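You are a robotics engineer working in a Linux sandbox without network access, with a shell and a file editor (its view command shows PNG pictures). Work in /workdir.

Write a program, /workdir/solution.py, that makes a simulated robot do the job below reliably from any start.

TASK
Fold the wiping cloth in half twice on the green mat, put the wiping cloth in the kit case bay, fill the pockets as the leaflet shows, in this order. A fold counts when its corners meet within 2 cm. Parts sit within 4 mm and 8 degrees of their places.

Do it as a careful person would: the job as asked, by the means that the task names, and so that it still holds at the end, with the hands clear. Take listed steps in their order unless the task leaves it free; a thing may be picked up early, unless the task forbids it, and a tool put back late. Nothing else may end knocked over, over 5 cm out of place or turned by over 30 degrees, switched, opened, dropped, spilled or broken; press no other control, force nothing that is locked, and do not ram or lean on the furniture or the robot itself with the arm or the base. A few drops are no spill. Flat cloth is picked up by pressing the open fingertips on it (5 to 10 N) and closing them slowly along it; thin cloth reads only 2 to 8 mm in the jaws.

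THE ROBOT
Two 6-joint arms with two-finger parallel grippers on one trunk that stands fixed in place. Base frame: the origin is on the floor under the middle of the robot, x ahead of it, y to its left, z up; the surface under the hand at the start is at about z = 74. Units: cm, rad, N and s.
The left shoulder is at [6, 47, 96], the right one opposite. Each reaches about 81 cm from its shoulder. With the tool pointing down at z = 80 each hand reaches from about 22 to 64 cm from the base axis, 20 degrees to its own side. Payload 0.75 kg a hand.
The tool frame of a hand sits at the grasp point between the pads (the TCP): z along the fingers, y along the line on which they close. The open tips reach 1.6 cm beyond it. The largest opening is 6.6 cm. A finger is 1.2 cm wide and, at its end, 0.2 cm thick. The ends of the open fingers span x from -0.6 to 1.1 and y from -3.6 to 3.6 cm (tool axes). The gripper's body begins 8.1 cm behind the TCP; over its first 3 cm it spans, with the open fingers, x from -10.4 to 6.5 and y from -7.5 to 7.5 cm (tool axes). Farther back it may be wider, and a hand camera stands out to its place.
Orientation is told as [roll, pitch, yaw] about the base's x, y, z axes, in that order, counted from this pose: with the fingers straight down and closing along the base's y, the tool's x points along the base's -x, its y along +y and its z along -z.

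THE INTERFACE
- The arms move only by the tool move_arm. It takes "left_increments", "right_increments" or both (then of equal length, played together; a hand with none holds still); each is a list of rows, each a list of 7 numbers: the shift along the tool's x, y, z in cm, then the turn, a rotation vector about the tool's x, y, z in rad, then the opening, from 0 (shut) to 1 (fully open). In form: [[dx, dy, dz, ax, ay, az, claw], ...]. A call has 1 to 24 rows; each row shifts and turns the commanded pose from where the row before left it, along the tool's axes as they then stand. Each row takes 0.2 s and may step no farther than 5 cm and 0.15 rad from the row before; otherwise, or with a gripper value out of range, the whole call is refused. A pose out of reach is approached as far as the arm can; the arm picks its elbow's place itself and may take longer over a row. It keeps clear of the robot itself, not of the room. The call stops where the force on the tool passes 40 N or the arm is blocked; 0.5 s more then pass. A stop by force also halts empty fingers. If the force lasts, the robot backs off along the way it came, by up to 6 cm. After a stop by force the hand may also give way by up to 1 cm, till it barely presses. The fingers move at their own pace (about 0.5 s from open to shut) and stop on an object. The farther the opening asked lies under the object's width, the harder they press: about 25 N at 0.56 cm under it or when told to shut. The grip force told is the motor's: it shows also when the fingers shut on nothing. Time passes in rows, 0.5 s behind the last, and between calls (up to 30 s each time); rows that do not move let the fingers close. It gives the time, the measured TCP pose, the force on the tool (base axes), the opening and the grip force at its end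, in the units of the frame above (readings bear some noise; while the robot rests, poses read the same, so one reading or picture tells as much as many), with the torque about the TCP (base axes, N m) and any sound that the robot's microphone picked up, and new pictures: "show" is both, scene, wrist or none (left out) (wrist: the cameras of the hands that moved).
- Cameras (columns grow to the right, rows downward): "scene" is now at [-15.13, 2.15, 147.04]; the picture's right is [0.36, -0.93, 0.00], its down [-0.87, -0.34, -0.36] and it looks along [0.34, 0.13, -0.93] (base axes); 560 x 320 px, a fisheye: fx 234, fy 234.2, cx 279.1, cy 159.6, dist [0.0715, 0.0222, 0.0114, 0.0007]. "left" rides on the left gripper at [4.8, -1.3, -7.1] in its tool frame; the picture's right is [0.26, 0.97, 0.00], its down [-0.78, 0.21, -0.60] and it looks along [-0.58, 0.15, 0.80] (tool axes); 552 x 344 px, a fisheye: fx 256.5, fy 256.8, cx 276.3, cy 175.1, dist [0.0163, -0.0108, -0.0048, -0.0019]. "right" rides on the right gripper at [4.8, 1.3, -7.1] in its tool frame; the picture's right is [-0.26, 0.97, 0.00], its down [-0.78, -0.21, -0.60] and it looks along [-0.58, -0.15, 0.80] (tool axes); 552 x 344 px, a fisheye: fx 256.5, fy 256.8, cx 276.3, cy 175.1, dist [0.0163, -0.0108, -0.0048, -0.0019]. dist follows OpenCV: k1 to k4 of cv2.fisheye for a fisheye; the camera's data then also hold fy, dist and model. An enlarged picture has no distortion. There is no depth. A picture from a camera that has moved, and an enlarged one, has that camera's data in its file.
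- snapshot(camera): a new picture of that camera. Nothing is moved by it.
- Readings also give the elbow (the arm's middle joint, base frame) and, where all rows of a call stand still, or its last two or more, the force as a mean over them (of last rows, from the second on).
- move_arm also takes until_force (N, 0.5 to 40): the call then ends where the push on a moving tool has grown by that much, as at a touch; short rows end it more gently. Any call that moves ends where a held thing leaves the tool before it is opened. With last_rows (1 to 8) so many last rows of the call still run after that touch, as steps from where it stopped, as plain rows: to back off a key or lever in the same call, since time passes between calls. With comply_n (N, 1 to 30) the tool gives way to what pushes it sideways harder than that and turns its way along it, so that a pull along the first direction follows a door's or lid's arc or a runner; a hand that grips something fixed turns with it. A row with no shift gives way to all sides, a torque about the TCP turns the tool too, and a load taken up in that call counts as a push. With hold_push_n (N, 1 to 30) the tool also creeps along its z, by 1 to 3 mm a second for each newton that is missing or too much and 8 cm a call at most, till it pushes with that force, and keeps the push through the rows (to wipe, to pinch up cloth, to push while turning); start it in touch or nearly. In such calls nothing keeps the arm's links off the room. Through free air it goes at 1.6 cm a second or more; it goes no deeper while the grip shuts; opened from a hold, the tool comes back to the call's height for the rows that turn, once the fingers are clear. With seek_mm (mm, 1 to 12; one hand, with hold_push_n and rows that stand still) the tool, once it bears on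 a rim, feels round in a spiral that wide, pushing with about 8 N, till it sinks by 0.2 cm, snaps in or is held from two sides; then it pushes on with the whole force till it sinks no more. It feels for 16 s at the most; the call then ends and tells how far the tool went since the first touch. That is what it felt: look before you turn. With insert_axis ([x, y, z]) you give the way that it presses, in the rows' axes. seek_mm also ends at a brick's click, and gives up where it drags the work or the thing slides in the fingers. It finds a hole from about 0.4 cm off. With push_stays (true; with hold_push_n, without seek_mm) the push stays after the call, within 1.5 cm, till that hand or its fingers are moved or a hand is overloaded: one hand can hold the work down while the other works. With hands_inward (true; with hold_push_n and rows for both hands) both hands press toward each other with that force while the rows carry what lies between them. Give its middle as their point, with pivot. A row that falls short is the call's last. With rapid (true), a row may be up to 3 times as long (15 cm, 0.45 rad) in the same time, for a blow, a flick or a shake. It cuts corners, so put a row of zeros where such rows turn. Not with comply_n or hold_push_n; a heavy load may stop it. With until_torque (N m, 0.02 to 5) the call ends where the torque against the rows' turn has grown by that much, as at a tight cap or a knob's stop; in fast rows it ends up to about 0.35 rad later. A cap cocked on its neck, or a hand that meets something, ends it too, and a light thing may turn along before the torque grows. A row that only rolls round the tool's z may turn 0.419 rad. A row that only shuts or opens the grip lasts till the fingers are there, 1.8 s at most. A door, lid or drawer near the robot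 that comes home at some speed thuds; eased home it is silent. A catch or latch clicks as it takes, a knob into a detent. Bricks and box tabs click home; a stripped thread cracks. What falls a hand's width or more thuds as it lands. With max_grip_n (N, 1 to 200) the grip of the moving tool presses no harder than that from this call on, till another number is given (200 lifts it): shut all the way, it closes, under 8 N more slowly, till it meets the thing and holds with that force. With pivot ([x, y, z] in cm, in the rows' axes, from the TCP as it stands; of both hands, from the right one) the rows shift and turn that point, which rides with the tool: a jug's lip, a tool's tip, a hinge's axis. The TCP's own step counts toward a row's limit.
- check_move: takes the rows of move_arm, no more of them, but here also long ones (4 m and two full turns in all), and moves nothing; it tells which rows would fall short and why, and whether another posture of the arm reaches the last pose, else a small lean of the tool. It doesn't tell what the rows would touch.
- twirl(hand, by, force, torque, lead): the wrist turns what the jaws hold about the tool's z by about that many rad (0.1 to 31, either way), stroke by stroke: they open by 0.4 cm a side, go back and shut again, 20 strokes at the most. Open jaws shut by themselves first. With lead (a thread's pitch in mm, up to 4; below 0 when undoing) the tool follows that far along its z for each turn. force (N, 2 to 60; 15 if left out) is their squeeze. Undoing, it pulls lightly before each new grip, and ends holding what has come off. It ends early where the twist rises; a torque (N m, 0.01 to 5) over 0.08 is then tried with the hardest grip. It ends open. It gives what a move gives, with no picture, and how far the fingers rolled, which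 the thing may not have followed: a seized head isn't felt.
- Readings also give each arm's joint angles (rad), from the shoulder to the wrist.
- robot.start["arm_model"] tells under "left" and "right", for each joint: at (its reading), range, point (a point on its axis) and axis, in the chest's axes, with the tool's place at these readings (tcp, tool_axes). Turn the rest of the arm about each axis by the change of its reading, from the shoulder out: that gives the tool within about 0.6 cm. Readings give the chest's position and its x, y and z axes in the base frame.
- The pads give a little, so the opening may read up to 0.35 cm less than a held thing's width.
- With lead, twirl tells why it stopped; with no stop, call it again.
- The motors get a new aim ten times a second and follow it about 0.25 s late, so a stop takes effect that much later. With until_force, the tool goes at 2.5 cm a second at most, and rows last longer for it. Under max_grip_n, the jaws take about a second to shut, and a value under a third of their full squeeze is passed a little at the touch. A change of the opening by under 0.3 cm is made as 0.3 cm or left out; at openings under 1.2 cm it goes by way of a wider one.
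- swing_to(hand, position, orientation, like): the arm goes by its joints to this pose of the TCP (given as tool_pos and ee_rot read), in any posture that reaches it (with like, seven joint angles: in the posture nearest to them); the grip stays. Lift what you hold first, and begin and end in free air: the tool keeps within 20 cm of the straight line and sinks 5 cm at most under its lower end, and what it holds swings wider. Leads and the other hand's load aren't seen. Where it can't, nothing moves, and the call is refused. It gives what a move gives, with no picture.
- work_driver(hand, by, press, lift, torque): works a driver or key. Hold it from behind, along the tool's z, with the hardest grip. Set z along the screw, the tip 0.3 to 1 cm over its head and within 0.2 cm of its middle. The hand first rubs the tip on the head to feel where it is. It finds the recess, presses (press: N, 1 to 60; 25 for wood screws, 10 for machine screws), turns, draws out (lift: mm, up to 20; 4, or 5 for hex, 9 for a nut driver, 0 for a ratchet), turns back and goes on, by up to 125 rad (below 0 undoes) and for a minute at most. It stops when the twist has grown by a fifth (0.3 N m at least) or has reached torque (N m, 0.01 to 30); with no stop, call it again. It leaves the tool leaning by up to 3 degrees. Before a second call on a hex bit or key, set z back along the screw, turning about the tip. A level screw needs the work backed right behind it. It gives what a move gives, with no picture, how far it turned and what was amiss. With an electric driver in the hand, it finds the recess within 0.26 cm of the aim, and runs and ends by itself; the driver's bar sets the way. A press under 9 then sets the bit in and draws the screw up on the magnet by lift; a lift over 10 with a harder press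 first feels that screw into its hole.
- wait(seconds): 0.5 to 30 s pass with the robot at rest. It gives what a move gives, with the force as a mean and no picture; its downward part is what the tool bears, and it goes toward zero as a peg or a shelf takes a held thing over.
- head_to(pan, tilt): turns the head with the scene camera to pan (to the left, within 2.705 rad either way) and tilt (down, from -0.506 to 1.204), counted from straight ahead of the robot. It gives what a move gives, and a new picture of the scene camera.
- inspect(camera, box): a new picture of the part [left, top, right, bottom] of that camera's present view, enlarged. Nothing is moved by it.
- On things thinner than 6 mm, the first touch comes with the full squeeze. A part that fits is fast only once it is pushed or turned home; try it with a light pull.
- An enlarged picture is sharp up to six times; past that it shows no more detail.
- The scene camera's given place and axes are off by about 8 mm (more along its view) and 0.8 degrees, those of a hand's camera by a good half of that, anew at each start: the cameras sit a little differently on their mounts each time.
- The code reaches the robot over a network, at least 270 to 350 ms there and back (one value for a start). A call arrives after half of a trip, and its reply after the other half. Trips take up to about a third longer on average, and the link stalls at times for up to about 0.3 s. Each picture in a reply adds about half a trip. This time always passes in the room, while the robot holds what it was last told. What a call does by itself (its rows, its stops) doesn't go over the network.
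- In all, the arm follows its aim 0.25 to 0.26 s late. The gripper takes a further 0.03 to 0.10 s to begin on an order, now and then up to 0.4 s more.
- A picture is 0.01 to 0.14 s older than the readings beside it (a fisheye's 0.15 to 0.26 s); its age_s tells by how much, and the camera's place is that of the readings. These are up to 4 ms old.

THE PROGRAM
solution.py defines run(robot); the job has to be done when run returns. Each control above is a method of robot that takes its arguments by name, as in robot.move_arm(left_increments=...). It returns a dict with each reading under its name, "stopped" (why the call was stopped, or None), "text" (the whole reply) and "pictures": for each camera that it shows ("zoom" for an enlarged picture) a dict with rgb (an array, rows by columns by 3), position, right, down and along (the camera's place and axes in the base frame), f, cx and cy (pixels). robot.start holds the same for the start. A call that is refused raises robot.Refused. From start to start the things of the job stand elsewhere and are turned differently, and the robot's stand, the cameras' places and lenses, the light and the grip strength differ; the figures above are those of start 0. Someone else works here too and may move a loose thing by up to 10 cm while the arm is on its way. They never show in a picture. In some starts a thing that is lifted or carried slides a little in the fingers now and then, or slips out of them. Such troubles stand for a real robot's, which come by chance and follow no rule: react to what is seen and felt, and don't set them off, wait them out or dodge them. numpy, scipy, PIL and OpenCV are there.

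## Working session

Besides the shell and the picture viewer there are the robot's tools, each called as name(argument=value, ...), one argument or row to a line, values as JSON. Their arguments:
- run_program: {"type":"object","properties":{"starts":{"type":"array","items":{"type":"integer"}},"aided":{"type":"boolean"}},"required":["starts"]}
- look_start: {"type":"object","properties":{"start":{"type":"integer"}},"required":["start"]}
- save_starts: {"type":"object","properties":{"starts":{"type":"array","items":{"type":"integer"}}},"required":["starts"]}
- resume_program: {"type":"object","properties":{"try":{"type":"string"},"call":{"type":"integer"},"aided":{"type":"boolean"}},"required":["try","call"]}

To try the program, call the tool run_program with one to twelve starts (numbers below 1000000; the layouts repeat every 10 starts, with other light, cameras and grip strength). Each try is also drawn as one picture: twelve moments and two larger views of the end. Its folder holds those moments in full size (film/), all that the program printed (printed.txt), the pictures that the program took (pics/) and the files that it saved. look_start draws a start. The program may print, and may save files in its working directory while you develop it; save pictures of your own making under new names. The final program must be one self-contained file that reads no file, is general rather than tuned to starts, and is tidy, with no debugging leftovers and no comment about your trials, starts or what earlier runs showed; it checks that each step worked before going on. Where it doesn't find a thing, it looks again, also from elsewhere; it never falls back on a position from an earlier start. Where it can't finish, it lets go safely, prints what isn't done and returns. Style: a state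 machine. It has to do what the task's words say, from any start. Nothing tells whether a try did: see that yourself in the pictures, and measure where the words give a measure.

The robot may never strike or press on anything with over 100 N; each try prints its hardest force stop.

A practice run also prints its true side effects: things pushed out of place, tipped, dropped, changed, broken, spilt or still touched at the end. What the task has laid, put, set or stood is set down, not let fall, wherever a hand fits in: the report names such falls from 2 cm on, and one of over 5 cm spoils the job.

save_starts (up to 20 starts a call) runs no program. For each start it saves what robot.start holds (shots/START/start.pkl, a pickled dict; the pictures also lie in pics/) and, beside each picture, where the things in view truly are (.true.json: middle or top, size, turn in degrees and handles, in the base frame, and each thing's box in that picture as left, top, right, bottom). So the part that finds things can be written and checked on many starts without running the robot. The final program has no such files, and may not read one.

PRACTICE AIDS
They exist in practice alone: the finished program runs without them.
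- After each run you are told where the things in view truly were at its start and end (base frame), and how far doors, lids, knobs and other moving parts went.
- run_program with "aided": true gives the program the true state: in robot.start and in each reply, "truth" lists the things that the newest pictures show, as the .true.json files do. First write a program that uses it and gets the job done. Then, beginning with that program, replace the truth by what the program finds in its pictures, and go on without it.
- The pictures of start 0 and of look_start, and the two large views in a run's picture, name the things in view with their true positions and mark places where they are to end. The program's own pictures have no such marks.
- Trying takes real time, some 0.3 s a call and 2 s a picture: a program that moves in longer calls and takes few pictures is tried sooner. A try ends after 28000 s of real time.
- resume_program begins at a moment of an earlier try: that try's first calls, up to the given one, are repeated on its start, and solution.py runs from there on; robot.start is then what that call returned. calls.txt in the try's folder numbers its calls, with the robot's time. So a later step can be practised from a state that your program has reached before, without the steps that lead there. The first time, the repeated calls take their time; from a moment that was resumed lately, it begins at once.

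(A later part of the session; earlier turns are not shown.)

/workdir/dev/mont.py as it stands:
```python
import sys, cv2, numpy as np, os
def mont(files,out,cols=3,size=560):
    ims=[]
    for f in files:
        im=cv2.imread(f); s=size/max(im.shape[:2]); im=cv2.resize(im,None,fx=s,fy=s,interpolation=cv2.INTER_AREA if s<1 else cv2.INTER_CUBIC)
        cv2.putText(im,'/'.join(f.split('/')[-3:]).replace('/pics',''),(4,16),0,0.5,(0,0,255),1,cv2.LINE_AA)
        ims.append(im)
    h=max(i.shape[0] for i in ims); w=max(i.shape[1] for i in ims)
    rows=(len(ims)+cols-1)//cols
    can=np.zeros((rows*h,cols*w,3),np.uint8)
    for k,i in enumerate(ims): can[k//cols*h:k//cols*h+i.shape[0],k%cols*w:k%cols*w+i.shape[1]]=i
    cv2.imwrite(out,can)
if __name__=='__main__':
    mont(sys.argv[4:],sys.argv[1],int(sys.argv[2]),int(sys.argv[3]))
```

run_program(
  starts=[100,111,122,133,144,155,206,217,228,239,211,203],
  aided=true,
)

```text
start 100: the program ran to its end; ended at 5 s after 3 calls; force stops 0; side effects: none; picture: runs/007_start100/film.png
truly, at the start (base frame, cm): wiping cloth middle [48.6, 9.9, 74.1], its own corners [[30.6, 25.3, 74.1], [33.3, -6.9, 74.1], [65.5, -4.9, 74.1], [62.9, 27.3, 74.1]], 100% lying open; green mat top [48.5, 10.0, 74.0], turned -90.0 degrees; kit case bay top [52.5, -25.8, 74.4], turned 86.0 degrees; kit case middle [46.6, -25.3, 76.0], turned 86.0 degrees; air duster can middle [72.6, 31.2, 78.8], turned -16.0 degrees; swab tube middle [32.3, 37.9, 78.2], turned -21.0 degrees; solvent bottle middle [58.7, 54.7, 78.2], turned -72.0 degrees; grease stick middle [49.1, 57.6, 77.7], turned 135.0 degrees; wipes box middle [37.7, 56.0, 76.9], turned -66.0 degrees; ferrule cleaner middle [59.5, 42.1, 78.0], turned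 2.0 degrees; eye loupe middle [31.7, 58.3, 76.5], turned 137.0 degrees; dust cap pot middle [51.2, 33.6, 76.5], turned 147.0 degrees
truly, at the end (base frame, cm): wiping cloth middle [48.6, 9.9, 74.1], its own corners [[30.6, 25.3, 74.1], [33.3, -6.9, 74.1], [65.5, -4.9, 74.1], [62.9, 27.3, 74.1]], 100% lying open; green mat top [48.5, 10.0, 74.0], turned -90.0 degrees; kit case bay top [52.5, -25.8, 74.4], turned 86.0 degrees; kit case middle [46.6, -25.3, 76.0], turned 86.0 degrees; air duster can middle [72.6, 31.2, 78.8], turned -16.0 degrees; swab tube middle [32.3, 37.9, 78.2], turned -21.0 degrees; solvent bottle middle [58.7, 54.7, 78.2], turned -72.0 degrees; grease stick middle [49.1, 57.6, 77.7], turned 135.0 degrees; wipes box middle [37.7, 56.0, 76.9], turned -66.0 degrees; ferrule cleaner middle [59.5, 42.1, 78.0], turned 2.0 degrees; eye loupe middle [31.7, 58.3, 76.5], turned 137.0 degrees; dust cap pot middle [51.2, 33.6, 76.5], turned 147.0 degrees; black coax jumper middle [34.1, -49.0, 74.3]; black coax plug middle [42.7, -46.6, 74.7], turned 86.0 degrees; black coax plug middle [42.7, -51.4, 74.7], turned 85.0 degrees; yellow coax plug middle [50.3, -46.6, 74.7], turned -93.0 degrees
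Traceback (most recent call last):
  File "solution.py", line 465, in run
    try: main(spy)
         ~~~~^^^^^
  File "solution.py", line 496, in main
    rig=Rig(robot); mat=survey(rig); L,R=rig.arms; v=NO//10%10
                        ~~~~~~^^^^^
  File "solution.py", line 473, in survey
    rig.move({a:[a.upright(at(mat,z)+[dx,dy*a.side,0],-yaw*a.side,lean)] for a in rig.arms},still=3)
                           ~~^^^^^^^
  File "solution.py", line 56, in at
    return np.array([point[0], point[1], z], float)
                     ~~~~~^^^
TypeError: 'NoneType' object is not subscriptable

start 111: the program ran to its end; ended at 182 s after 79 calls; force stops 0; side effects: none; picture: runs/007_start111/film.png
truly, at the start (base frame, cm): wiping cloth middle [48.6, -0.1, 74.1], its own corners [[30.6, 15.3, 74.1], [33.2, -16.9, 74.1], [65.5, -14.9, 74.1], [62.9, 17.3, 74.1]], 100% lying open; green mat top [48.5, 0.0, 74.0], turned -90.0 degrees; kit case bay top [41.4, -34.6, 74.4], turned -110.0 degrees; kit case middle [46.9, -36.6, 76.0], turned -110.0 degrees; air duster can middle [58.2, 45.7, 78.8], turned 67.0 degrees; swab tube middle [27.6, 26.1, 78.2], turned 11.0 degrees; solvent bottle middle [38.5, 38.1, 78.2], turned -166.0 degrees; grease stick middle [49.1, 36.4, 77.7], turned -159.0 degrees; wipes box middle [48.0, 29.0, 76.9], turned 17.0 degrees; ferrule cleaner middle [68.4, 27.1, 78.0], turned -70.0 degrees; eye loupe middle [55.3, 38.1, 76.5], turned -148.0 degrees; dust cap pot middle [63.0, 27.1, 76.5], turned -57.0 degrees; leaflet middle [80.2, -20.1, 87.3], turned -96.0 degrees
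truly, at the end (base frame, cm): wiping cloth middle [48.2, 1.5, 74.2], its own corners [[33.1, 17.0, 74.1], [34.8, -14.6, 74.1], [63.9, -12.8, 74.1], [59.8, 19.1, 74.1]], 91% lying open; green mat top [48.5, 0.0, 74.0], turned -90.0 degrees; kit case bay top [41.4, -34.6, 74.4], turned -110.0 degrees; kit case middle [46.9, -36.6, 76.0], turned -110.0 degrees; air duster can middle [58.2, 45.7, 78.8], turned 67.0 degrees; swab tube middle [27.6, 26.1, 78.2], turned 11.0 degrees; solvent bottle middle [38.5, 38.1, 78.2], turned -166.0 degrees; grease stick middle [49.1, 36.4, 77.7], turned -159.0 degrees; wipes box middle [48.0, 29.0, 76.9], turned 17.0 degrees; ferrule cleaner middle [68.4, 27.1, 78.0], turned -70.0 degrees; eye loupe middle [55.3, 38.1, 76.5], turned -148.0 degrees; dust cap pot middle [63.0, 27.1, 76.5], turned -57.0 degrees; leaflet middle [80.2, -20.1, 87.3], turned -96.0 degrees

start 122: the program ran to its end; ended at 178 s after 80 calls; force stops 0; side effects: none; picture: runs/007_start122/film.png
truly, at the start (base frame, cm): wiping cloth middle [46.5, 2.5, 74.1], its own corners [[28.0, 17.2, 74.1], [31.8, -14.9, 74.1], [63.9, -11.6, 74.1], [60.1, 20.4, 74.1]], 100% lying open; green mat top [48.5, 0.0, 74.0], turned -90.0 degrees; kit case bay top [45.9, -32.7, 74.4], turned -87.0 degrees; kit case middle [51.8, -32.4, 76.0], turned -87.0 degrees; air duster can middle [33.8, 42.9, 78.8], turned 108.0 degrees; swab tube middle [44.9, 26.8, 78.2], turned 20.0 degrees; solvent bottle middle [50.8, 31.5, 78.2], turned 27.0 degrees; grease stick middle [67.6, 42.3, 77.7], turned 81.0 degrees; wipes box middle [47.7, 41.4, 76.9], turned -134.0 degrees; ferrule cleaner middle [68.7, 27.5, 78.0], turned 110.0 degrees; eye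 loupe middle [54.2, 44.1, 76.5], turned -32.0 degrees; dust cap pot middle [31.1, 31.9, 76.5], turned -146.0 degrees
truly, at the end (base frame, cm): wiping cloth middle [45.4, 2.0, 74.3], its own corners [[31.5, 18.4, 74.1], [32.5, -13.2, 74.3], [58.5, -13.7, 74.1], [58.0, 18.4, 74.1]], 84% lying open; green mat top [48.5, 0.0, 74.0], turned -90.0 degrees; kit case bay top [45.9, -32.7, 74.4], turned -87.0 degrees; kit case middle [51.8, -32.4, 76.0], turned -87.0 degrees; air duster can middle [33.8, 42.9, 78.8], turned 108.0 degrees; swab tube middle [44.9, 26.8, 78.2], turned 20.0 degrees; solvent bottle middle [50.8, 31.5, 78.2], turned 27.0 degrees; grease stick middle [67.6, 42.3, 77.7], turned 81.0 degrees; wipes box middle [47.7, 41.4, 76.9], turned -134.0 degrees; ferrule cleaner middle [68.7, 27.5, 78.0], turned 110.0 degrees; eye loupe middle [54.2, 44.1, 76.5], turned -32.0 degrees; dust cap pot middle [31.1, 31.9, 76.5], turned -146.0 degrees; leaflet middle [81.1, -18.3, 87.3], turned -93.0 degrees

start 133: the program ran to its end; ended at 199 s after 78 calls; force stops 0; side effects: none; picture: runs/007_start133/film.png
truly, at the start (base frame, cm): wiping cloth middle [39.8, 6.1, 74.1], its own corners [[24.3, 23.9, 74.1], [22.4, -8.4, 74.1], [54.5, -10.9, 74.1], [56.5, 21.3, 74.1]], 100% lying open; green mat top [43.5, 5.0, 74.0], turned -90.0 degrees; kit case bay top [40.2, -36.2, 74.4], turned -89.0 degrees; kit case middle [46.1, -36.2, 76.0], turned -89.0 degrees; air duster can middle [51.9, 37.9, 78.8], turned -20.0 degrees; swab tube middle [30.0, 34.2, 78.2], turned 108.0 degrees; solvent bottle middle [65.4, 30.3, 78.2], turned 106.0 degrees; grease stick middle [59.5, 32.1, 77.7], turned -95.0 degrees; wipes box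 middle [35.9, 50.6, 76.9], turned -119.0 degrees; ferrule cleaner middle [23.8, 36.1, 78.0], turned 35.0 degrees; eye loupe middle [42.4, 40.3, 76.5], turned 45.0 degrees; dust cap pot middle [68.0, 43.3, 76.5], turned 7.0 degrees; leaflet middle [75.2, -14.9, 87.3], turned -94.0 degrees; black coax jumper middle [29.1, -54.0, 74.3]
truly, at the end (base frame, cm): wiping cloth middle [38.1, 6.3, 74.8], its own corners [[30.3, 23.0, 74.1], [25.6, -8.4, 74.3], [51.3, -6.8, 74.1], [46.1, 20.3, 74.1]], 65% lying open; green mat top [43.5, 5.0, 74.0], turned -90.0 degrees; kit case bay top [40.2, -36.2, 74.4], turned -89.0 degrees; kit case middle [46.1, -36.2, 76.0], turned -89.0 degrees; air duster can middle [51.9, 37.9, 78.8], turned -20.0 degrees; swab tube middle [30.0, 34.2, 78.2], turned 108.0 degrees; solvent bottle middle [65.4, 30.3, 78.2], turned 106.0 degrees; grease stick middle [59.5, 32.1, 77.7], turned -95.0 degrees; wipes box middle [35.9, 50.6, 76.9], turned -119.0 degrees; ferrule cleaner middle [23.8, 36.1, 78.0], turned 35.0 degrees; eye loupe middle [42.4, 40.3, 76.5], turned 45.0 degrees; dust cap pot middle [68.0, 43.3, 76.5], turned 7.0 degrees; leaflet middle [75.2, -14.9, 87.3], turned -94.0 degrees

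start 144: the program ran to its end; ended at 186 s after 79 calls; force stops 0; side effects: none; picture: runs/007_start144/film.png
truly, at the start (base frame, cm): wiping cloth middle [47.5, 5.6, 74.1], its own corners [[28.6, 19.7, 74.1], [33.4, -12.2, 74.1], [65.4, -8.0, 74.4], [60.6, 23.9, 74.1]], 100% lying open; green mat top [43.5, 5.0, 74.0], turned -90.0 degrees; kit case bay top [45.4, -33.8, 74.4], turned 98.0 degrees; kit case middle [39.5, -34.6, 76.0], turned 98.0 degrees; air duster can middle [30.9, 41.7, 78.8], turned 116.0 degrees; swab tube middle [68.8, 23.4, 78.2], turned -51.0 degrees; solvent bottle middle [59.4, 37.6, 78.2], turned 132.0 degrees; grease stick middle [23.5, 36.2, 77.7], turned 58.0 degrees; wipes box middle [29.0, 33.7, 76.9], turned -107.0 degrees; ferrule cleaner middle [35.6, 28.7, 78.0], turned -95.0 degrees; eye loupe middle [44.8, 30.7, 76.5], turned 34.0 degrees; dust cap pot middle [52.9, 41.4, 76.5], turned 78.0 degrees
truly, at the end (base frame, cm): wiping cloth middle [45.3, 5.9, 74.4], its own corners [[29.6, 20.4, 74.1], [33.9, -11.2, 74.1], [61.6, -7.1, 74.1], [52.7, 23.7, 74.3]], 85% lying open; green mat top [43.5, 5.0, 74.0], turned -90.0 degrees; kit case bay top [45.4, -33.8, 74.4], turned 98.0 degrees; kit case middle [39.5, -34.6, 76.0], turned 98.0 degrees; air duster can middle [30.9, 41.7, 78.8], turned 116.0 degrees; swab tube middle [68.8, 23.4, 78.2], turned -51.0 degrees; solvent bottle middle [59.4, 37.6, 78.2], turned 132.0 degrees; grease stick middle [23.5, 36.2, 77.7], turned 58.0 degrees; wipes box middle [29.0, 33.7, 76.9], turned -107.0 degrees; ferrule cleaner middle [35.6, 28.7, 78.0], turned -95.0 degrees; eye loupe middle [44.8, 30.7, 76.5], turned 34.0 degrees; dust cap pot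 middle [52.9, 41.4, 76.5], turned 78.0 degrees; leaflet middle [72.7, -22.6, 87.3], turned -90.0 degrees

start 155: the program ran to its end; ended at 193 s after 80 calls; force stops 0; side effects: none; picture: runs/007_start155/film.png
truly, at the start (base frame, cm): wiping cloth middle [51.0, 3.8, 74.1], its own corners [[34.1, 20.3, 74.1], [34.7, -12.0, 74.1], [67.0, -12.1, 74.1], [66.5, 20.2, 74.1]], 100% lying open; green mat top [48.5, 0.0, 74.0], turned -90.0 degrees; kit case bay top [45.5, -30.7, 74.4], turned -175.0 degrees; kit case middle [46.0, -36.6, 76.0], turned -175.0 degrees; air duster can middle [63.5, 35.5, 78.8], turned 47.0 degrees; swab tube middle [46.2, 27.2, 78.2], turned -122.0 degrees; solvent bottle middle [68.9, 28.1, 78.2], turned 156.0 degrees; grease stick middle [70.5, 36.6, 77.7], turned -84.0 degrees; wipes box middle [50.7, 36.4, 76.9], turned 174.0 degrees; ferrule cleaner middle [32.8, 40.3, 78.0], turned -67.0 degrees; eye loupe middle [73.7, 21.3, 76.5], turned -116.0 degrees; dust cap pot middle [35.2, 29.7, 76.5], turned 148.0 degrees
truly, at the end (base frame, cm): wiping cloth middle [46.7, 2.8, 74.3], its own corners [[34.4, 19.3, 74.1], [33.8, -12.3, 74.2], [60.8, -12.5, 74.1], [58.7, 19.6, 74.1]], 85% lying open; green mat top [48.5, 0.0, 74.0], turned -90.0 degrees; kit case bay top [45.5, -30.7, 74.4], turned -175.0 degrees; kit case middle [46.0, -36.6, 76.0], turned -175.0 degrees; air duster can middle [63.5, 35.5, 78.8], turned 47.0 degrees; swab tube middle [46.2, 27.2, 78.2], turned -122.0 degrees; solvent bottle middle [68.9, 28.1, 78.2], turned 156.0 degrees; grease stick middle [70.5, 36.6, 77.7], turned -84.0 degrees; wipes box middle [50.7, 36.4, 76.9], turned 174.0 degrees; ferrule cleaner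 middle [32.8, 40.3, 78.0], turned -67.0 degrees; eye loupe middle [73.7, 21.3, 76.5], turned -116.0 degrees; dust cap pot middle [35.2, 29.7, 76.5], turned 148.0 degrees; leaflet middle [80.3, -11.3, 87.3], turned -92.0 degrees

start 206: the program ran to its end; ended at 92 s after 45 calls; force stops 0; side effects: none; picture: runs/007_start206/film.png
truly, at the start (base frame, cm): wiping cloth middle [43.2, 8.7, 74.1], its own corners [[24.7, 23.4, 74.1], [28.5, -8.7, 74.1], [60.6, -5.5, 74.1], [56.8, 26.6, 74.1]], 100% lying open; green mat top [43.5, 5.0, 74.0], turned -90.0 degrees; kit case bay top [38.0, -32.7, 74.4], turned -91.0 degrees; kit case middle [43.9, -32.9, 76.0], turned -91.0 degrees; air duster can middle [29.5, 54.3, 78.8], turned -9.0 degrees; swab tube middle [46.2, 38.1, 78.2], turned -157.0 degrees; solvent bottle middle [63.3, 42.7, 78.2], turned -18.0 degrees; grease stick middle [50.5, 29.3, 77.7], turned -138.0 degrees; wipes box middle [54.2, 36.0, 76.9], turned -44.0 degrees; ferrule cleaner middle [27.6, 42.9, 78.0], turned -79.0 degrees; eye loupe middle [36.3, 33.0, 76.5], turned 168.0 degrees; dust cap pot middle [27.9, 32.9, 76.5], turned 120.0 degrees; leaflet middle [72.6, -17.7, 87.3], turned -90.0 degrees
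truly, at the end (base frame, cm): wiping cloth middle [39.1, -0.8, 74.4], its own corners [[38.5, 15.1, 74.2], [34.7, -16.0, 74.5], [28.2, -15.9, 74.2], [31.8, 16.2, 74.1]], 56% lying open; green mat top [43.5, 5.0, 74.0], turned -90.0 degrees; kit case bay top [38.0, -32.7, 74.4], turned -91.0 degrees; kit case middle [43.9, -32.9, 76.0], turned -91.0 degrees; air duster can middle [29.5, 54.3, 78.8], turned -9.0 degrees; swab tube middle [46.2, 38.1, 78.2], turned -157.0 degrees; solvent bottle middle [63.3, 42.7, 78.2], turned -18.0 degrees; grease stick middle [50.5, 29.3, 77.7], turned -138.0 degrees; wipes box middle [54.2, 36.0, 76.9], turned -44.0 degrees; ferrule cleaner middle [27.6, 42.9, 78.0], turned -79.0 degrees; eye loupe middle [36.3, 33.0, 76.5], turned 168.0 degrees; dust cap pot middle [27.9, 32.9, 76.5], turned 120.0 degrees; black coax plug middle [37.7, -51.6, 74.7], turned 86.0 degrees; black coax jumper middle [29.1, -54.0, 74.3]; yellow coax plug middle [45.3, -51.6, 74.7], turned -93.0 degrees; black coax plug middle [37.7, -56.4, 74.7], turned 85.0 degrees

start 217: the program ran to its end; ended at 91 s after 44 calls; force stops 0; side effects: none; picture: runs/007_start217/film.png
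truly, at the start (base frame, cm): wiping cloth middle [43.6, 4.9, 74.1], its own corners [[25.6, 20.4, 74.1], [28.3, -11.9, 74.1], [60.5, -9.9, 74.1], [57.9, 22.3, 74.1]], 100% lying open; green mat top [43.5, 5.0, 74.0], turned -90.0 degrees; kit case bay top [32.6, -28.8, 74.4], turned -83.0 degrees; kit case middle [38.5, -28.1, 76.0], turned -83.0 degrees; air duster can middle [67.7, 31.7, 78.8], turned 178.0 degrees; swab tube middle [55.0, 39.2, 78.2], turned 94.0 degrees; solvent bottle middle [62.0, 41.6, 78.2], turned -97.0 degrees; grease stick middle [45.6, 43.5, 77.7], turned -135.0 degrees; wipes box middle [23.9, 32.2, 76.9], turned 119.0 degrees; ferrule cleaner middle [22.7, 38.9, 78.0], turned 66.0 degrees; eye loupe middle [36.2, 40.8, 76.5], turned 111.0 degrees; dust cap pot middle [40.3, 29.4, 76.5], turned 153.0 degrees; leaflet middle [71.1, -24.3, 87.3], turned -90.0 degrees
truly, at the end (base frame, cm): wiping cloth middle [35.7, 0.3, 74.5], its own corners [[32.2, 15.9, 74.3], [30.1, -15.1, 74.3], [25.8, -15.1, 74.1], [31.6, 16.2, 74.1]], 49% lying open; green mat top [43.5, 5.0, 74.0], turned -90.0 degrees; kit case bay top [32.6, -29.1, 74.4], turned -83.0 degrees; kit case middle [38.5, -28.3, 76.0], turned -83.0 degrees; air duster can middle [67.7, 31.7, 78.8], turned 178.0 degrees; swab tube middle [55.0, 39.2, 78.2], turned 94.0 degrees; solvent bottle middle [62.0, 41.6, 78.2], turned -97.0 degrees; grease stick middle [45.6, 43.5, 77.7], turned -135.0 degrees; wipes box middle [23.9, 32.2, 76.9], turned 119.0 degrees; ferrule cleaner middle [22.7, 38.9, 78.0], turned 66.0 degrees; eye loupe middle [36.2, 40.8, 76.5], turned 111.0 degrees; dust cap pot middle [40.3, 29.4, 76.5], turned 153.0 degrees; black coax plug middle [37.7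, -51.6, 74.7], turned 86.0 degrees; black coax jumper middle [29.1, -54.0, 74.3]; yellow coax plug middle [45.3, -51.6, 74.7], turned -93.0 degrees; black coax plug middle [37.7, -56.4, 74.7], turned 85.0 degrees

start 228: the program ran to its end; ended at 86 s after 45 calls; force stops 0; side effects: none; picture: runs/007_start228/film.png
truly, at the start (base frame, cm): wiping cloth middle [48.6, -0.1, 74.1], its own corners [[30.6, 15.3, 74.1], [33.2, -16.9, 74.1], [65.5, -14.9, 74.1], [62.9, 17.3, 74.1]], 100% lying open; green mat top [48.5, 0.0, 74.0], turned -90.0 degrees; kit case bay top [41.8, -32.9, 74.4], turned -96.0 degrees; kit case middle [47.6, -33.5, 76.0], turned -96.0 degrees; air duster can middle [44.8, 29.6, 78.8], turned 157.0 degrees; swab tube middle [57.2, 37.9, 78.2], turned 38.0 degrees; solvent bottle middle [71.9, 23.8, 78.2], turned -29.0 degrees; grease stick middle [65.0, 27.0, 77.7], turned -102.0 degrees; wipes box middle [45.1, 46.9, 76.9], turned 16.0 degrees; ferrule cleaner middle [29.2, 33.0, 78.0], turned -178.0 degrees; eye loupe middle [36.5, 38.9, 76.5], turned -155.0 degrees; dust cap pot middle [30.0, 27.2, 76.5], turned 41.0 degrees
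truly, at the end (base frame, cm): wiping cloth middle [36.9, -3.1, 74.4], its own corners [[36.5, 12.9, 74.3], [30.5, -17.1, 74.5], [29.2, -17.7, 74.1], [35.1, 13.6, 74.1]], 52% lying open; green mat top [48.5, 0.0, 74.0], turned -90.0 degrees; kit case bay top [41.8, -32.9, 74.4], turned -96.0 degrees; kit case middle [47.6, -33.5, 76.0], turned -96.0 degrees; air duster can middle [44.8, 29.6, 78.8], turned 157.0 degrees; swab tube middle [57.2, 37.9, 78.2], turned 38.0 degrees; solvent bottle middle [71.9, 23.8, 78.2], turned -29.0 degrees; grease stick middle [65.0, 27.0, 77.7], turned -102.0 degrees; wipes box middle [45.1, 46.9, 76.9], turned 16.0 degrees; ferrule cleaner middle [29.2, 33.0, 78.0], turned -178.0 degrees; eye loupe middle [36.5, 38.9, 76.5], turned -155.0 degrees; dust cap pot middle [30.0, 27.2, 76.5], turned 41.0 degrees; black coax jumper middle [34.1, -59.0, 74.3]; black coax plug middle [42.7, -56.6, 74.7], turned 86.0 degrees; black coax plug middle [42.7, -61.4, 74.7], turned 85.0 degrees; yellow coax plug middle [50.3, -56.6, 74.7], turned -93.0 degrees

start 239: the program ran to its end; ended at 82 s after 45 calls; force stops 0; side effects: none; picture: runs/007_start239/film.png
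truly, at the start (base frame, cm): wiping cloth middle [44.6, -0.9, 74.1], its own corners [[30.2, 17.8, 74.1], [26.3, -14.3, 74.1], [58.3, -18.8, 74.1], [62.2, 13.3, 74.1]], 100% lying open; green mat top [48.5, 0.0, 74.0], turned -90.0 degrees; kit case bay top [42.7, -38.0, 74.4], turned -76.0 degrees; kit case middle [48.4, -36.5, 76.0], turned -76.0 degrees; air duster can middle [39.9, 27.9, 78.8], turned 179.0 degrees; swab tube middle [34.0, 39.7, 78.2], turned -139.0 degrees; solvent bottle middle [31.2, 33.3, 78.2], turned 16.0 degrees; grease stick middle [50.8, 37.9, 77.7], turned -91.0 degrees; wipes box middle [58.6, 46.1, 76.9], turned -178.0 degrees; ferrule cleaner middle [54.2, 30.2, 78.0], turned -49.0 degrees; eye loupe middle [75.4, 21.2, 76.5], turned -29.0 degrees; dust cap pot middle [40.5, 35.8, 76.5], turned -48.0 degrees
truly, at the end (base frame, cm): wiping cloth middle [35.8, 1.9, 74.3], its own corners [[32.1, 17.9, 74.3], [31.9, -11.8, 74.2], [27.4, -14.3, 74.1], [26.2, 17.7, 74.1]], 55% lying open; green mat top [48.5, 0.0, 74.0], turned -90.0 degrees; kit case bay top [42.7, -38.0, 74.4], turned -76.0 degrees; kit case middle [48.4, -36.5, 76.0], turned -76.0 degrees; air duster can middle [39.9, 27.9, 78.8], turned 179.0 degrees; swab tube middle [34.0, 39.7, 78.2], turned -139.0 degrees; solvent bottle middle [31.2, 33.3, 78.2], turned 16.0 degrees; grease stick middle [50.8, 37.9, 77.7], turned -91.0 degrees; wipes box middle [58.6, 46.1, 76.9], turned -178.0 degrees; ferrule cleaner middle [54.2, 30.2, 78.0], turned -49.0 degrees; eye loupe middle [75.4, 21.2, 76.5], turned -29.0 degrees; dust cap pot middle [40.5, 35.8, 76.5], turned -48.0 degrees; black coax jumper middle [34.1, -59.0, 74.3]; black coax plug middle [42.7, -56.6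, 74.7], turned 86.0 degrees; black coax plug middle [42.7, -61.4, 74.7], turned 85.0 degrees; yellow coax plug middle [50.3, -56.6, 74.7], turned -93.0 degrees

start 211: the program ran to its end; ended at 90 s after 45 calls; force stops 0; side effects: none; picture: runs/007_start211/film.png
truly, at the start (base frame, cm): wiping cloth middle [48.6, -0.1, 74.1], its own corners [[30.6, 15.3, 74.1], [33.2, -16.9, 74.1], [65.5, -14.9, 74.1], [62.9, 17.3, 74.1]], 100% lying open; green mat top [48.5, 0.0, 74.0], turned -90.0 degrees; kit case bay top [41.4, -34.6, 74.4], turned -110.0 degrees; kit case middle [46.9, -36.6, 76.0], turned -110.0 degrees; air duster can middle [58.2, 45.7, 78.8], turned 67.0 degrees; swab tube middle [27.6, 26.1, 78.2], turned 11.0 degrees; solvent bottle middle [38.5, 38.1, 78.2], turned -166.0 degrees; grease stick middle [49.1, 36.4, 77.7], turned -159.0 degrees; wipes box middle [48.0, 29.0, 76.9], turned 17.0 degrees; ferrule cleaner middle [68.4, 27.1, 78.0], turned -70.0 degrees; eye loupe middle [55.3, 38.1, 76.5], turned -148.0 degrees; dust cap pot middle [63.0, 27.1, 76.5], turned -57.0 degrees
truly, at the end (base frame, cm): wiping cloth middle [35.8, -0.3, 74.4], its own corners [[33.0, 15.0, 74.4], [39.0, -15.9, 74.3], [31.7, -16.4, 74.1], [29.7, 15.6, 74.1]], 50% lying open; green mat top [48.5, 0.0, 74.0], turned -90.0 degrees; kit case bay top [41.4, -34.6, 74.4], turned -110.0 degrees; kit case middle [46.9, -36.6, 76.0], turned -110.0 degrees; air duster can middle [58.2, 45.7, 78.8], turned 67.0 degrees; swab tube middle [27.6, 26.1, 78.2], turned 11.0 degrees; solvent bottle middle [38.5, 38.1, 78.2], turned -166.0 degrees; grease stick middle [49.1, 36.4, 77.7], turned -159.0 degrees; wipes box middle [48.0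, 29.0, 76.9], turned 17.0 degrees; ferrule cleaner middle [68.4, 27.1, 78.0], turned -70.0 degrees; eye loupe middle [55.3, 38.1, 76.5], turned -148.0 degrees; dust cap pot middle [63.0, 27.1, 76.5], turned -57.0 degrees; black coax plug middle [42.7, -56.6, 74.7], turned 86.0 degrees; black coax jumper middle [34.1, -59.0, 74.3]; black coax plug middle [42.7, -61.4, 74.7], turned 85.0 degrees; yellow coax plug middle [50.3, -56.6, 74.7], turned -93.0 degrees

start 203: the program ran to its end; ended at 96 s after 44 calls; force stops 0; side effects: none; picture: runs/007_start203/film.png
truly, at the start (base frame, cm): wiping cloth middle [39.8, 6.1, 74.1], its own corners [[24.3, 23.9, 74.1], [22.4, -8.4, 74.1], [54.5, -10.9, 74.1], [56.5, 21.3, 74.1]], 100% lying open; green mat top [43.5, 5.0, 74.0], turned -90.0 degrees; kit case bay top [40.2, -36.2, 74.4], turned -89.0 degrees; kit case middle [46.1, -36.2, 76.0], turned -89.0 degrees; air duster can middle [51.9, 37.9, 78.8], turned -20.0 degrees; swab tube middle [30.0, 34.2, 78.2], turned 108.0 degrees; solvent bottle middle [65.4, 30.3, 78.2], turned 106.0 degrees; grease stick middle [59.5, 32.1, 77.7], turned -95.0 degrees; wipes box middle [35.9, 50.6, 76.9], turned -119.0 degrees; ferrule cleaner middle [23.8, 36.1, 78.0], turned 35.0 degrees; eye loupe middle [42.4, 40.3, 76.5], turned 45.0 degrees; dust cap pot middle [68.0, 43.3, 76.5], turned 7.0 degrees
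truly, at the end (base frame, cm): wiping cloth middle [40.0, -1.2, 74.3], its own corners [[37.9, 14.7, 74.7], [44.8, -15.8, 74.3], [32.2, -18.0, 74.2], [28.8, 14.0, 74.1]], 55% lying open; green mat top [43.5, 5.0, 74.0], turned -90.0 degrees; kit case bay top [40.2, -36.2, 74.4], turned -89.0 degrees; kit case middle [46.1, -36.2, 76.0], turned -89.0 degrees; air duster can middle [51.9, 37.9, 78.8], turned -20.0 degrees; swab tube middle [30.0, 34.2, 78.2], turned 108.0 degrees; solvent bottle middle [65.4, 30.3, 78.2], turned 106.0 degrees; grease stick middle [59.5, 32.1, 77.7], turned -95.0 degrees; wipes box middle [35.9, 50.6, 76.9], turned -119.0 degrees; ferrule cleaner middle [23.8, 36.1, 78.0], turned 35.0 degrees; eye loupe middle [42.4, 40.3, 76.5], turned 45.0 degrees; dust cap pot middle [68.0, 43.3, 76.5], turned 7.0 degrees; black coax plug middle [37.7, -51.6, 74.7], turned 86.0 degrees; black coax jumper middle [29.1, -54.0, 74.3]; yellow coax plug middle [45.3, -51.6, 74.7], turned -93.0 degrees; black coax plug middle [37.7, -56.4, 74.7], turned 85.0 degrees
```

```bash
cd /workdir; for s in 111 122 133 144 155; do echo == $s; grep -E "^mat" runs/007_start$s/log.txt; grep -E "press|LIFT" runs/007_start$s/log.txt | awk '/press/{p[$3]=$0} /LIFT/{match(p[$3],/Tx [-0-9.]+/); printf "%s %s gap %s/%s | ", $3, substr(p[$3],RSTART,RLENGTH), $(NF-1), $NF} END{print ""}'; done; cat runs/007_start228/log.txt; for s in 206 217 239 211 203; do echo == $s; grep -E "##|!!|LIFT|wall" runs/007_start$s/log.txt | grep -vE "start|hang"; done
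```

```text
== 111
mat [48.54  0.21  0.31] 0.5295833333333333 0.9 rise 0.06369973071809212 dq [ 0.18 -0.04 -0.18  0.68  1.79  0.03] [-0.21 -0.5   0.77  1.42 -1.38 -0.54]
l Tx 0.23 gap 0.28/4.9 | r Tx -0.15 gap 0.0/25.5 | l Tx -0.05 gap 0.22/33.1 | r Tx -0.09 gap 0.28/5.0 | l Tx 0.19 gap 0.22/33.5 | r Tx -0.35 gap 0.0/25.1 | l Tx 0.06 gap 0.2/32.8 | r Tx -0.25 gap 0.18/32.8 | l Tx 0.22 gap 0.2/33.2 | r Tx -0.37 gap 0.0/22.7 | 
== 122
mat [48.64  0.07  0.53] 0.4766666666666667 0.78 rise 0.048622459609727324 dq [ 0.79 -0.05 -0.46 -1.28  2.31  2.44] [ 1.41 -0.44  0.51 -3.11 -1.41 -5.23]
l Tx 0.06 gap 0.2/33.0 | r Tx -0.27 gap 0.29/3.7 | l Tx 0.01 gap 0.22/33.4 | r Tx -0.06 gap 0.25/5.1 | l Tx 0.09 gap 0.0/25.7 | r Tx -0.27 gap 0.0/23.1 | l Tx 0.07 gap 0.23/33.0 | r Tx -0.18 gap 0.2/32.9 | l Tx -0.01 gap 0.25/4.1 | r Tx -0.08 gap 0.2/32.7 | 
== 133
mat [43.01  4.88 -0.77] 0.5804166666666667 1.0 rise 0.07140611178228402 dq [-1.36 -0.22  0.23  3.04  0.36 -0.44] [-2.95 -0.95  0.39  6.98  2.98  2.05]
l Tx 0.34 gap 0.26/7.7 | r Tx -0.38 gap 0.32/13.8 | l Tx 0.61 gap 0.38/4.6 | r Tx -0.29 gap 0.23/33.3 | l Tx 0.18 gap 0.23/4.6 | r Tx -0.37 gap 0.35/9.0 | l Tx 0.27 gap 0.75/26.1 | r Tx -0.36 gap 0.2/33.5 | l Tx 0.23 gap 0.35/5.0 | r Tx -0.45 gap 0.67/16.4 | 
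== 144
mat [43.82  5.2  -0.19] 0.5504166666666667 0.9 rise 0.1504225800028897 dq [-1.43  0.15  0.5   4.54 -2.64  1.68] [-1.12  0.02 -0.77  3.26  0.39 -4.18]
l Tx 0.09 gap 0.18/24.7 | r Tx -0.02 gap 0.24/23.9 | l Tx -0.04 gap 0.24/23.8 | r Tx 0.03 gap 0.2/23.9 | l Tx 0.12 gap 0.22/23.9 | r Tx -0.16 gap 0.0/18.4 | l Tx 0.06 gap 0.2/23.6 | r Tx -0.12 gap 0.2/24.2 | l Tx 0.10 gap 0.22/24.6 | r Tx -0.28 gap 0.0/19.1 | 
== 155
mat [48.9   0.13 -0.3 ] 0.5058333333333334 0.83 rise 0.022696584519744902 dq [-0.62 -0.34  0.47  1.66 -2.26  1.65] [-0.77 -0.18 -0.26  1.71 -0.11 -0.81]
l Tx 0.14 gap 0.3/3.5 | r Tx -0.37 gap 0.27/6.6 | l Tx -0.18 gap 0.19/29.6 | r Tx 0.14 gap 0.23/30.0 | l Tx 0.02 gap 0.19/29.9 | r Tx -0.37 gap 0.0/22.5 | l Tx 0.14 gap 0.23/7.0 | r Tx -0.28 gap 0.19/30.0 | l Tx 0.12 gap 0.23/30.1 | r Tx -0.10 gap 0.0/23.7 | 
mat [48.85  0.38  0.53] 0.4633333333333333 0.825 rise -0.0116093322766401 dq [ 0.9  -0.21 -0.24 -0.89  1.29 -3.67] [ 0.05 -0.26 -0.27  1.51 -1.83 -0.07]
## 23 start [[30.6, 15.3, 74.1], [33.2, -16.9, 74.1], [65.5, -14.9, 74.1], [62.9, 17.3, 74.1]] 1.0 74.3 [32.3 32.3 32.4 32.4 45.3 46.2]
28 press l [33.68 13.72 75.83] tilt [ 0.2 -0.4] F [-1.1  2.4 10.7] Tx -0.15 gap 3.98 0.0
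28 press r [ 36.13 -14.71  75.99] tilt [0.6 0.7] F [1.6 1.6 7.3] Tx 0.02 gap 3.98 0.1
29 shut l [33.65 13.59 75.85] tilt [ 0.2 -0.4] F [-0.6  0.4  9.6] Tx 0.02 gap 0.75 18.1
29 shut r [ 36.11 -14.7   76.  ] tilt [0.4 0.6] F [-3.5 -2.7  9. ] Tx 0.07 gap 0.27 7.0
30 LIFT l [33.76 14.08 78.43] tilt [-2.  2.] F [-0.6 -0.6 -3.7] Tx -0.05 gap 0.17 33.2
30 LIFT r [ 36.04 -15.35  78.26] tilt [-2.1 -1.8] F [-0.3  1.  -3.4] Tx 0.07 gap 0.27 7.3
32 hang l [ 30.87  15.74 105.5 ] tilt [ 0.3 -0.2] F [ 3.4 -5.3  2.4] Tx 0.10 gap 0.17 33.3
32 hang r [ 30.71 -11.68 105.44] tilt [ 0.4 -0.4] F [2.9 5.6 1.6] Tx -0.06 gap 0.27 7.4
## 33 hang [[30.9, 16.3, 103.1], [28.8, -12.4, 102.9], [29.6, -17.0, 76.7], [33.7, 14.7, 74.2]] 0.17 104.8 [26.6 28.8 29.1 32.1 39.8 42.5]
35 laid l [45.92 16.16 89.32] tilt [ 0.8 -1.1] F [-5.5  3.7 -0.7] Tx 0.14 gap 0.17 33.4
35 laid r [ 46.18 -12.33  89.5 ] tilt [0.7 1.3] F [-5.9 -4.5  0.1] Tx -0.10 gap 0.27 6.9
## 36 laid [[45.9, 16.5, 86.9], [44.3, -13.2, 86.7], [29.5, -17.4, 74.2], [33.5, 14.4, 74.1]] 0.56 89.3 [17.9 19.8 29.7 32.1 32.2 39.7]
39 placed l [38.45 11.63 76.31] tilt [ 0.6 -0.5] F [ 4.2 -2.6 13.9] Tx 0.07 gap 0.17 32.6
39 placed r [ 34.72 -15.94  76.33] tilt [0.3 0.4] F [0.4 0.  2. ] Tx 0.02 gap 0.27 7.3
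## 40 placed [[38.3, 12.1, 74.1], [32.4, -16.5, 74.2], [29.9, -17.7, 74.1], [35.8, 13.4, 74.1]] 0.5 77.0 [ 2.8  2.8 29.2 30.1 31.  31.7]
41 pressed l [38.2  11.8  76.34] tilt [0.  0.1] F [ 4.1 -4.4  6.3] Tx -0.14 gap 0.17 33.7
41 pressed r [ 34.72 -15.95  76.04] tilt [0.2 0.3] F [-0.3 -1.3  8.2] Tx 0.06 gap 0.27 7.8
42 opened l [36.19 12.15 75.93] tilt [-0.4  0.5] F [ 5.  -4.9  6.7] Tx -0.12 gap 3.98 0.1
42 opened r [ 33.05 -15.82  76.06] tilt [-0.2  0.3] F [3.8 1.7 7.1] Tx 0.16 gap 3.77 0.2
## 43 opened [[37.4, 12.5, 74.3], [30.1, -15.9, 74.2], [29.5, -17.8, 74.1], [35.5, 13.4, 74.1]] 0.51 76.5 [ 2.   2.1 29.3 29.8 31.3 31.8]
## 45 fold1 [[36.5, 12.9, 74.3], [30.5, -17.1, 74.5], [29.2, -17.7, 74.1], [35.1, 13.6, 74.1]] 0.52 75.9 [ 1.5  1.6 30.6 31.  31.5 31.9]
wall 264.9625380039215
== 206
30 LIFT l [29.51 22.33 79.33] tilt [-1.5  1.3] F [ 0.2 -3.7 -4.5] Tx -0.11 gap 0.27 5.9
30 LIFT r [32.53 -6.6  78.35] tilt [-1.6 -2. ] F [-0.5  3.4 -3.3] Tx 0.05 gap 0.32 12.2
## 36 laid [[45.7, 16.9, 83.7], [45.3, -13.3, 83.8], [35.3, -16.8, 74.2], [31.6, 15.4, 74.1]] 0.5 87.0 [14.3 17.1 30.2 32.4 33.2 36.5]
## 40 placed [[39.5, 14.6, 74.1], [41.3, -15.3, 74.3], [34.0, -16.9, 74.2], [32.1, 15.4, 74.1]] 0.54 76.6 [ 7.4  7.5 30.  32.  32.  32.4]
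## 43 opened [[38.9, 15.1, 74.1], [35.1, -15.7, 74.7], [28.3, -15.8, 74.2], [32.2, 16.2, 74.1]] 0.56 76.7 [ 6.8  6.8 31.  32.  32.2 32.7]
## 45 fold1 [[38.5, 15.1, 74.2], [34.7, -16.0, 74.5], [28.2, -15.9, 74.2], [31.8, 16.2, 74.1]] 0.56 77.1 [ 6.5  6.8 31.3 32.3 32.3 32.7]
wall 292.94439935684204
== 217
30 LIFT l [29.61 18.96 79.11] tilt [-1.5  1.3] F [-0.7 -2.7 -3.1] Tx -0.17 gap 0.22 32.4
30 LIFT r [ 31.71 -10.04  78.43] tilt [-1.2 -1.4] F [-0.6  3.3 -3.4] Tx 0.11 gap 0.22 32.6
## 36 laid [[45.5, 17.4, 85.2], [45.7, -14.1, 84.8], [29.1, -15.0, 74.1], [31.8, 16.7, 74.1]] 0.58 88.0 [17.6 19.8 31.5 31.8 35.4 38. ]
## 39 placed [[36.5, 15.4, 74.2], [33.4, -15.3, 74.2], [27.0, -14.8, 74.1], [33.8, 16.4, 74.1]] 0.5 77.7 [ 2.9  6.4 30.9 31.7 31.7 31.9]
## 42 opened [[32.0, 15.8, 74.1], [29.9, -15.2, 74.2], [25.9, -15.1, 74.1], [31.6, 16.1, 74.1]] 0.48 77.3 [ 0.5  4.  31.1 31.3 31.5 31.7]
## 44 fold1 [[32.2, 15.9, 74.3], [30.1, -15.1, 74.3], [25.8, -15.1, 74.1], [31.6, 16.2, 74.1]] 0.49 76.8 [ 0.7  4.3 31.1 31.3 31.7 31.8]
wall 313.32217836380005
== 239
   !! 29 move_arm stopped in row 10 (left hand): the held thing left the tool; the commanded pose is now the measured one []
30 LIFT l [34.69 15.32 79.47] tilt [-0.8  0.8] F [ 0.1 -1.4 -3.6] Tx -0.16 gap 0.35 3.8
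30 LIFT r [ 31.27 -12.93  79.53] tilt [-0.8 -0.8] F [ 0.4  0.6 -2.8] Tx 0.03 gap 1.02 17.0
## 36 laid [[45.5, 17.4, 84.8], [44.7, -13.1, 83.0], [29.0, -14.0, 74.1], [30.2, 18.2, 74.1]] 0.59 86.5 [18.1 18.7 30.6 32.2 35.6 37. ]
## 40 placed [[37.3, 17.4, 74.2], [35.0, -12.5, 74.2], [28.5, -13.6, 74.1], [30.5, 18.2, 74.1]] 0.54 76.1 [ 6.6  6.8 30.  31.  31.9 32.2]
## 43 opened [[32.0, 18.2, 74.1], [32.2, -11.6, 74.2], [27.6, -13.9, 74.1], [26.6, 17.9, 74.1]] 0.54 76.9 [ 5.1  5.4 29.8 30.  31.8 32.4]
## 45 fold1 [[32.1, 17.9, 74.3], [31.9, -11.8, 74.2], [27.4, -14.3, 74.1], [26.2, 17.7, 74.1]] 0.55 76.1 [ 5.1  5.9 29.7 30.  32.  32.5]
wall 241.7496018409729
== 211
30 LIFT l [34.44 14.24 78.46] tilt [-2.   2.3] F [-0.2 -0.9 -1.8] Tx -0.04 gap 0.18 33.5
30 LIFT r [ 36.67 -15.21  78.52] tilt [-1.9 -2. ] F [-0.2  1.2 -3.3] Tx 0.12 gap 0.3 5.5
## 36 laid [[45.8, 16.7, 84.9], [45.9, -14.0, 84.9], [31.9, -15.4, 74.1], [32.9, 16.3, 74.1]] 0.57 88.0 [16.8 17.7 30.7 31.7 34.7 36.6]
## 40 placed [[37.8, 15.3, 74.2], [39.2, -15.9, 74.2], [31.8, -15.6, 74.1], [33.6, 16.0, 74.1]] 0.54 76.4 [ 4.3  7.4 31.2 31.5 31.7 32.4]
## 43 opened [[33.2, 15.4, 74.1], [39.2, -15.7, 74.2], [32.1, -15.9, 74.1], [29.8, 15.7, 74.1]] 0.5 76.0 [ 3.4  7.1 31.3 31.7 31.7 32.8]
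## 45 fold1 [[33.0, 15.0, 74.4], [39.0, -15.9, 74.3], [31.7, -16.4, 74.1], [29.7, 15.6, 74.1]] 0.5 75.9 [ 3.4  7.3 31.4 31.5 32.1 32.8]
wall 283.04949927330017
== 203
30 LIFT l [28.56 22.14 79.24] tilt [-1.6  1.6] F [-1.5 -2.  -4.2] Tx -0.15 gap 0.33 9.4
30 LIFT r [26.96 -7.23 78.47] tilt [-1.2 -2. ] F [-0.6  2.6 -3.1] Tx -0.01 gap 0.33 8.1
## 35 laid [[46.8, 17.9, 84.0], [46.0, -13.3, 82.0], [34.1, -16.3, 74.2], [35.1, 15.4, 74.1]] 0.5 86.8 [14.5 15.5 31.3 31.7 31.7 37.8]
## 39 placed [[43.1, 15.1, 74.1], [45.4, -16.2, 74.2], [32.8, -16.8, 74.2], [32.7, 15.4, 74.1]] 0.56 77.0 [10.4 12.6 31.4 32.2 33.5 34.1]
## 42 opened [[37.6, 15.1, 74.1], [44.9, -15.9, 74.2], [32.7, -17.9, 74.2], [28.7, 14.1, 74.1]] 0.55 77.0 [ 9.  12.4 31.8 32.2 33.4 34.1]
## 44 fold1 [[37.9, 14.7, 74.7], [44.8, -15.8, 74.3], [32.2, -18.0, 74.2], [28.8, 14.0, 74.1]] 0.55 76.8 [ 9.1 12.8 31.3 32.2 33.2 33.8]
wall 304.72816252708435
```

```bash
cd /workdir; python3 dev/mont.py view/m.png 5 380 $(for s in 228 206 211; do ls runs/007_start$s/pics/*zoom.png | tail -5; done)
```

```text
(no output)
```

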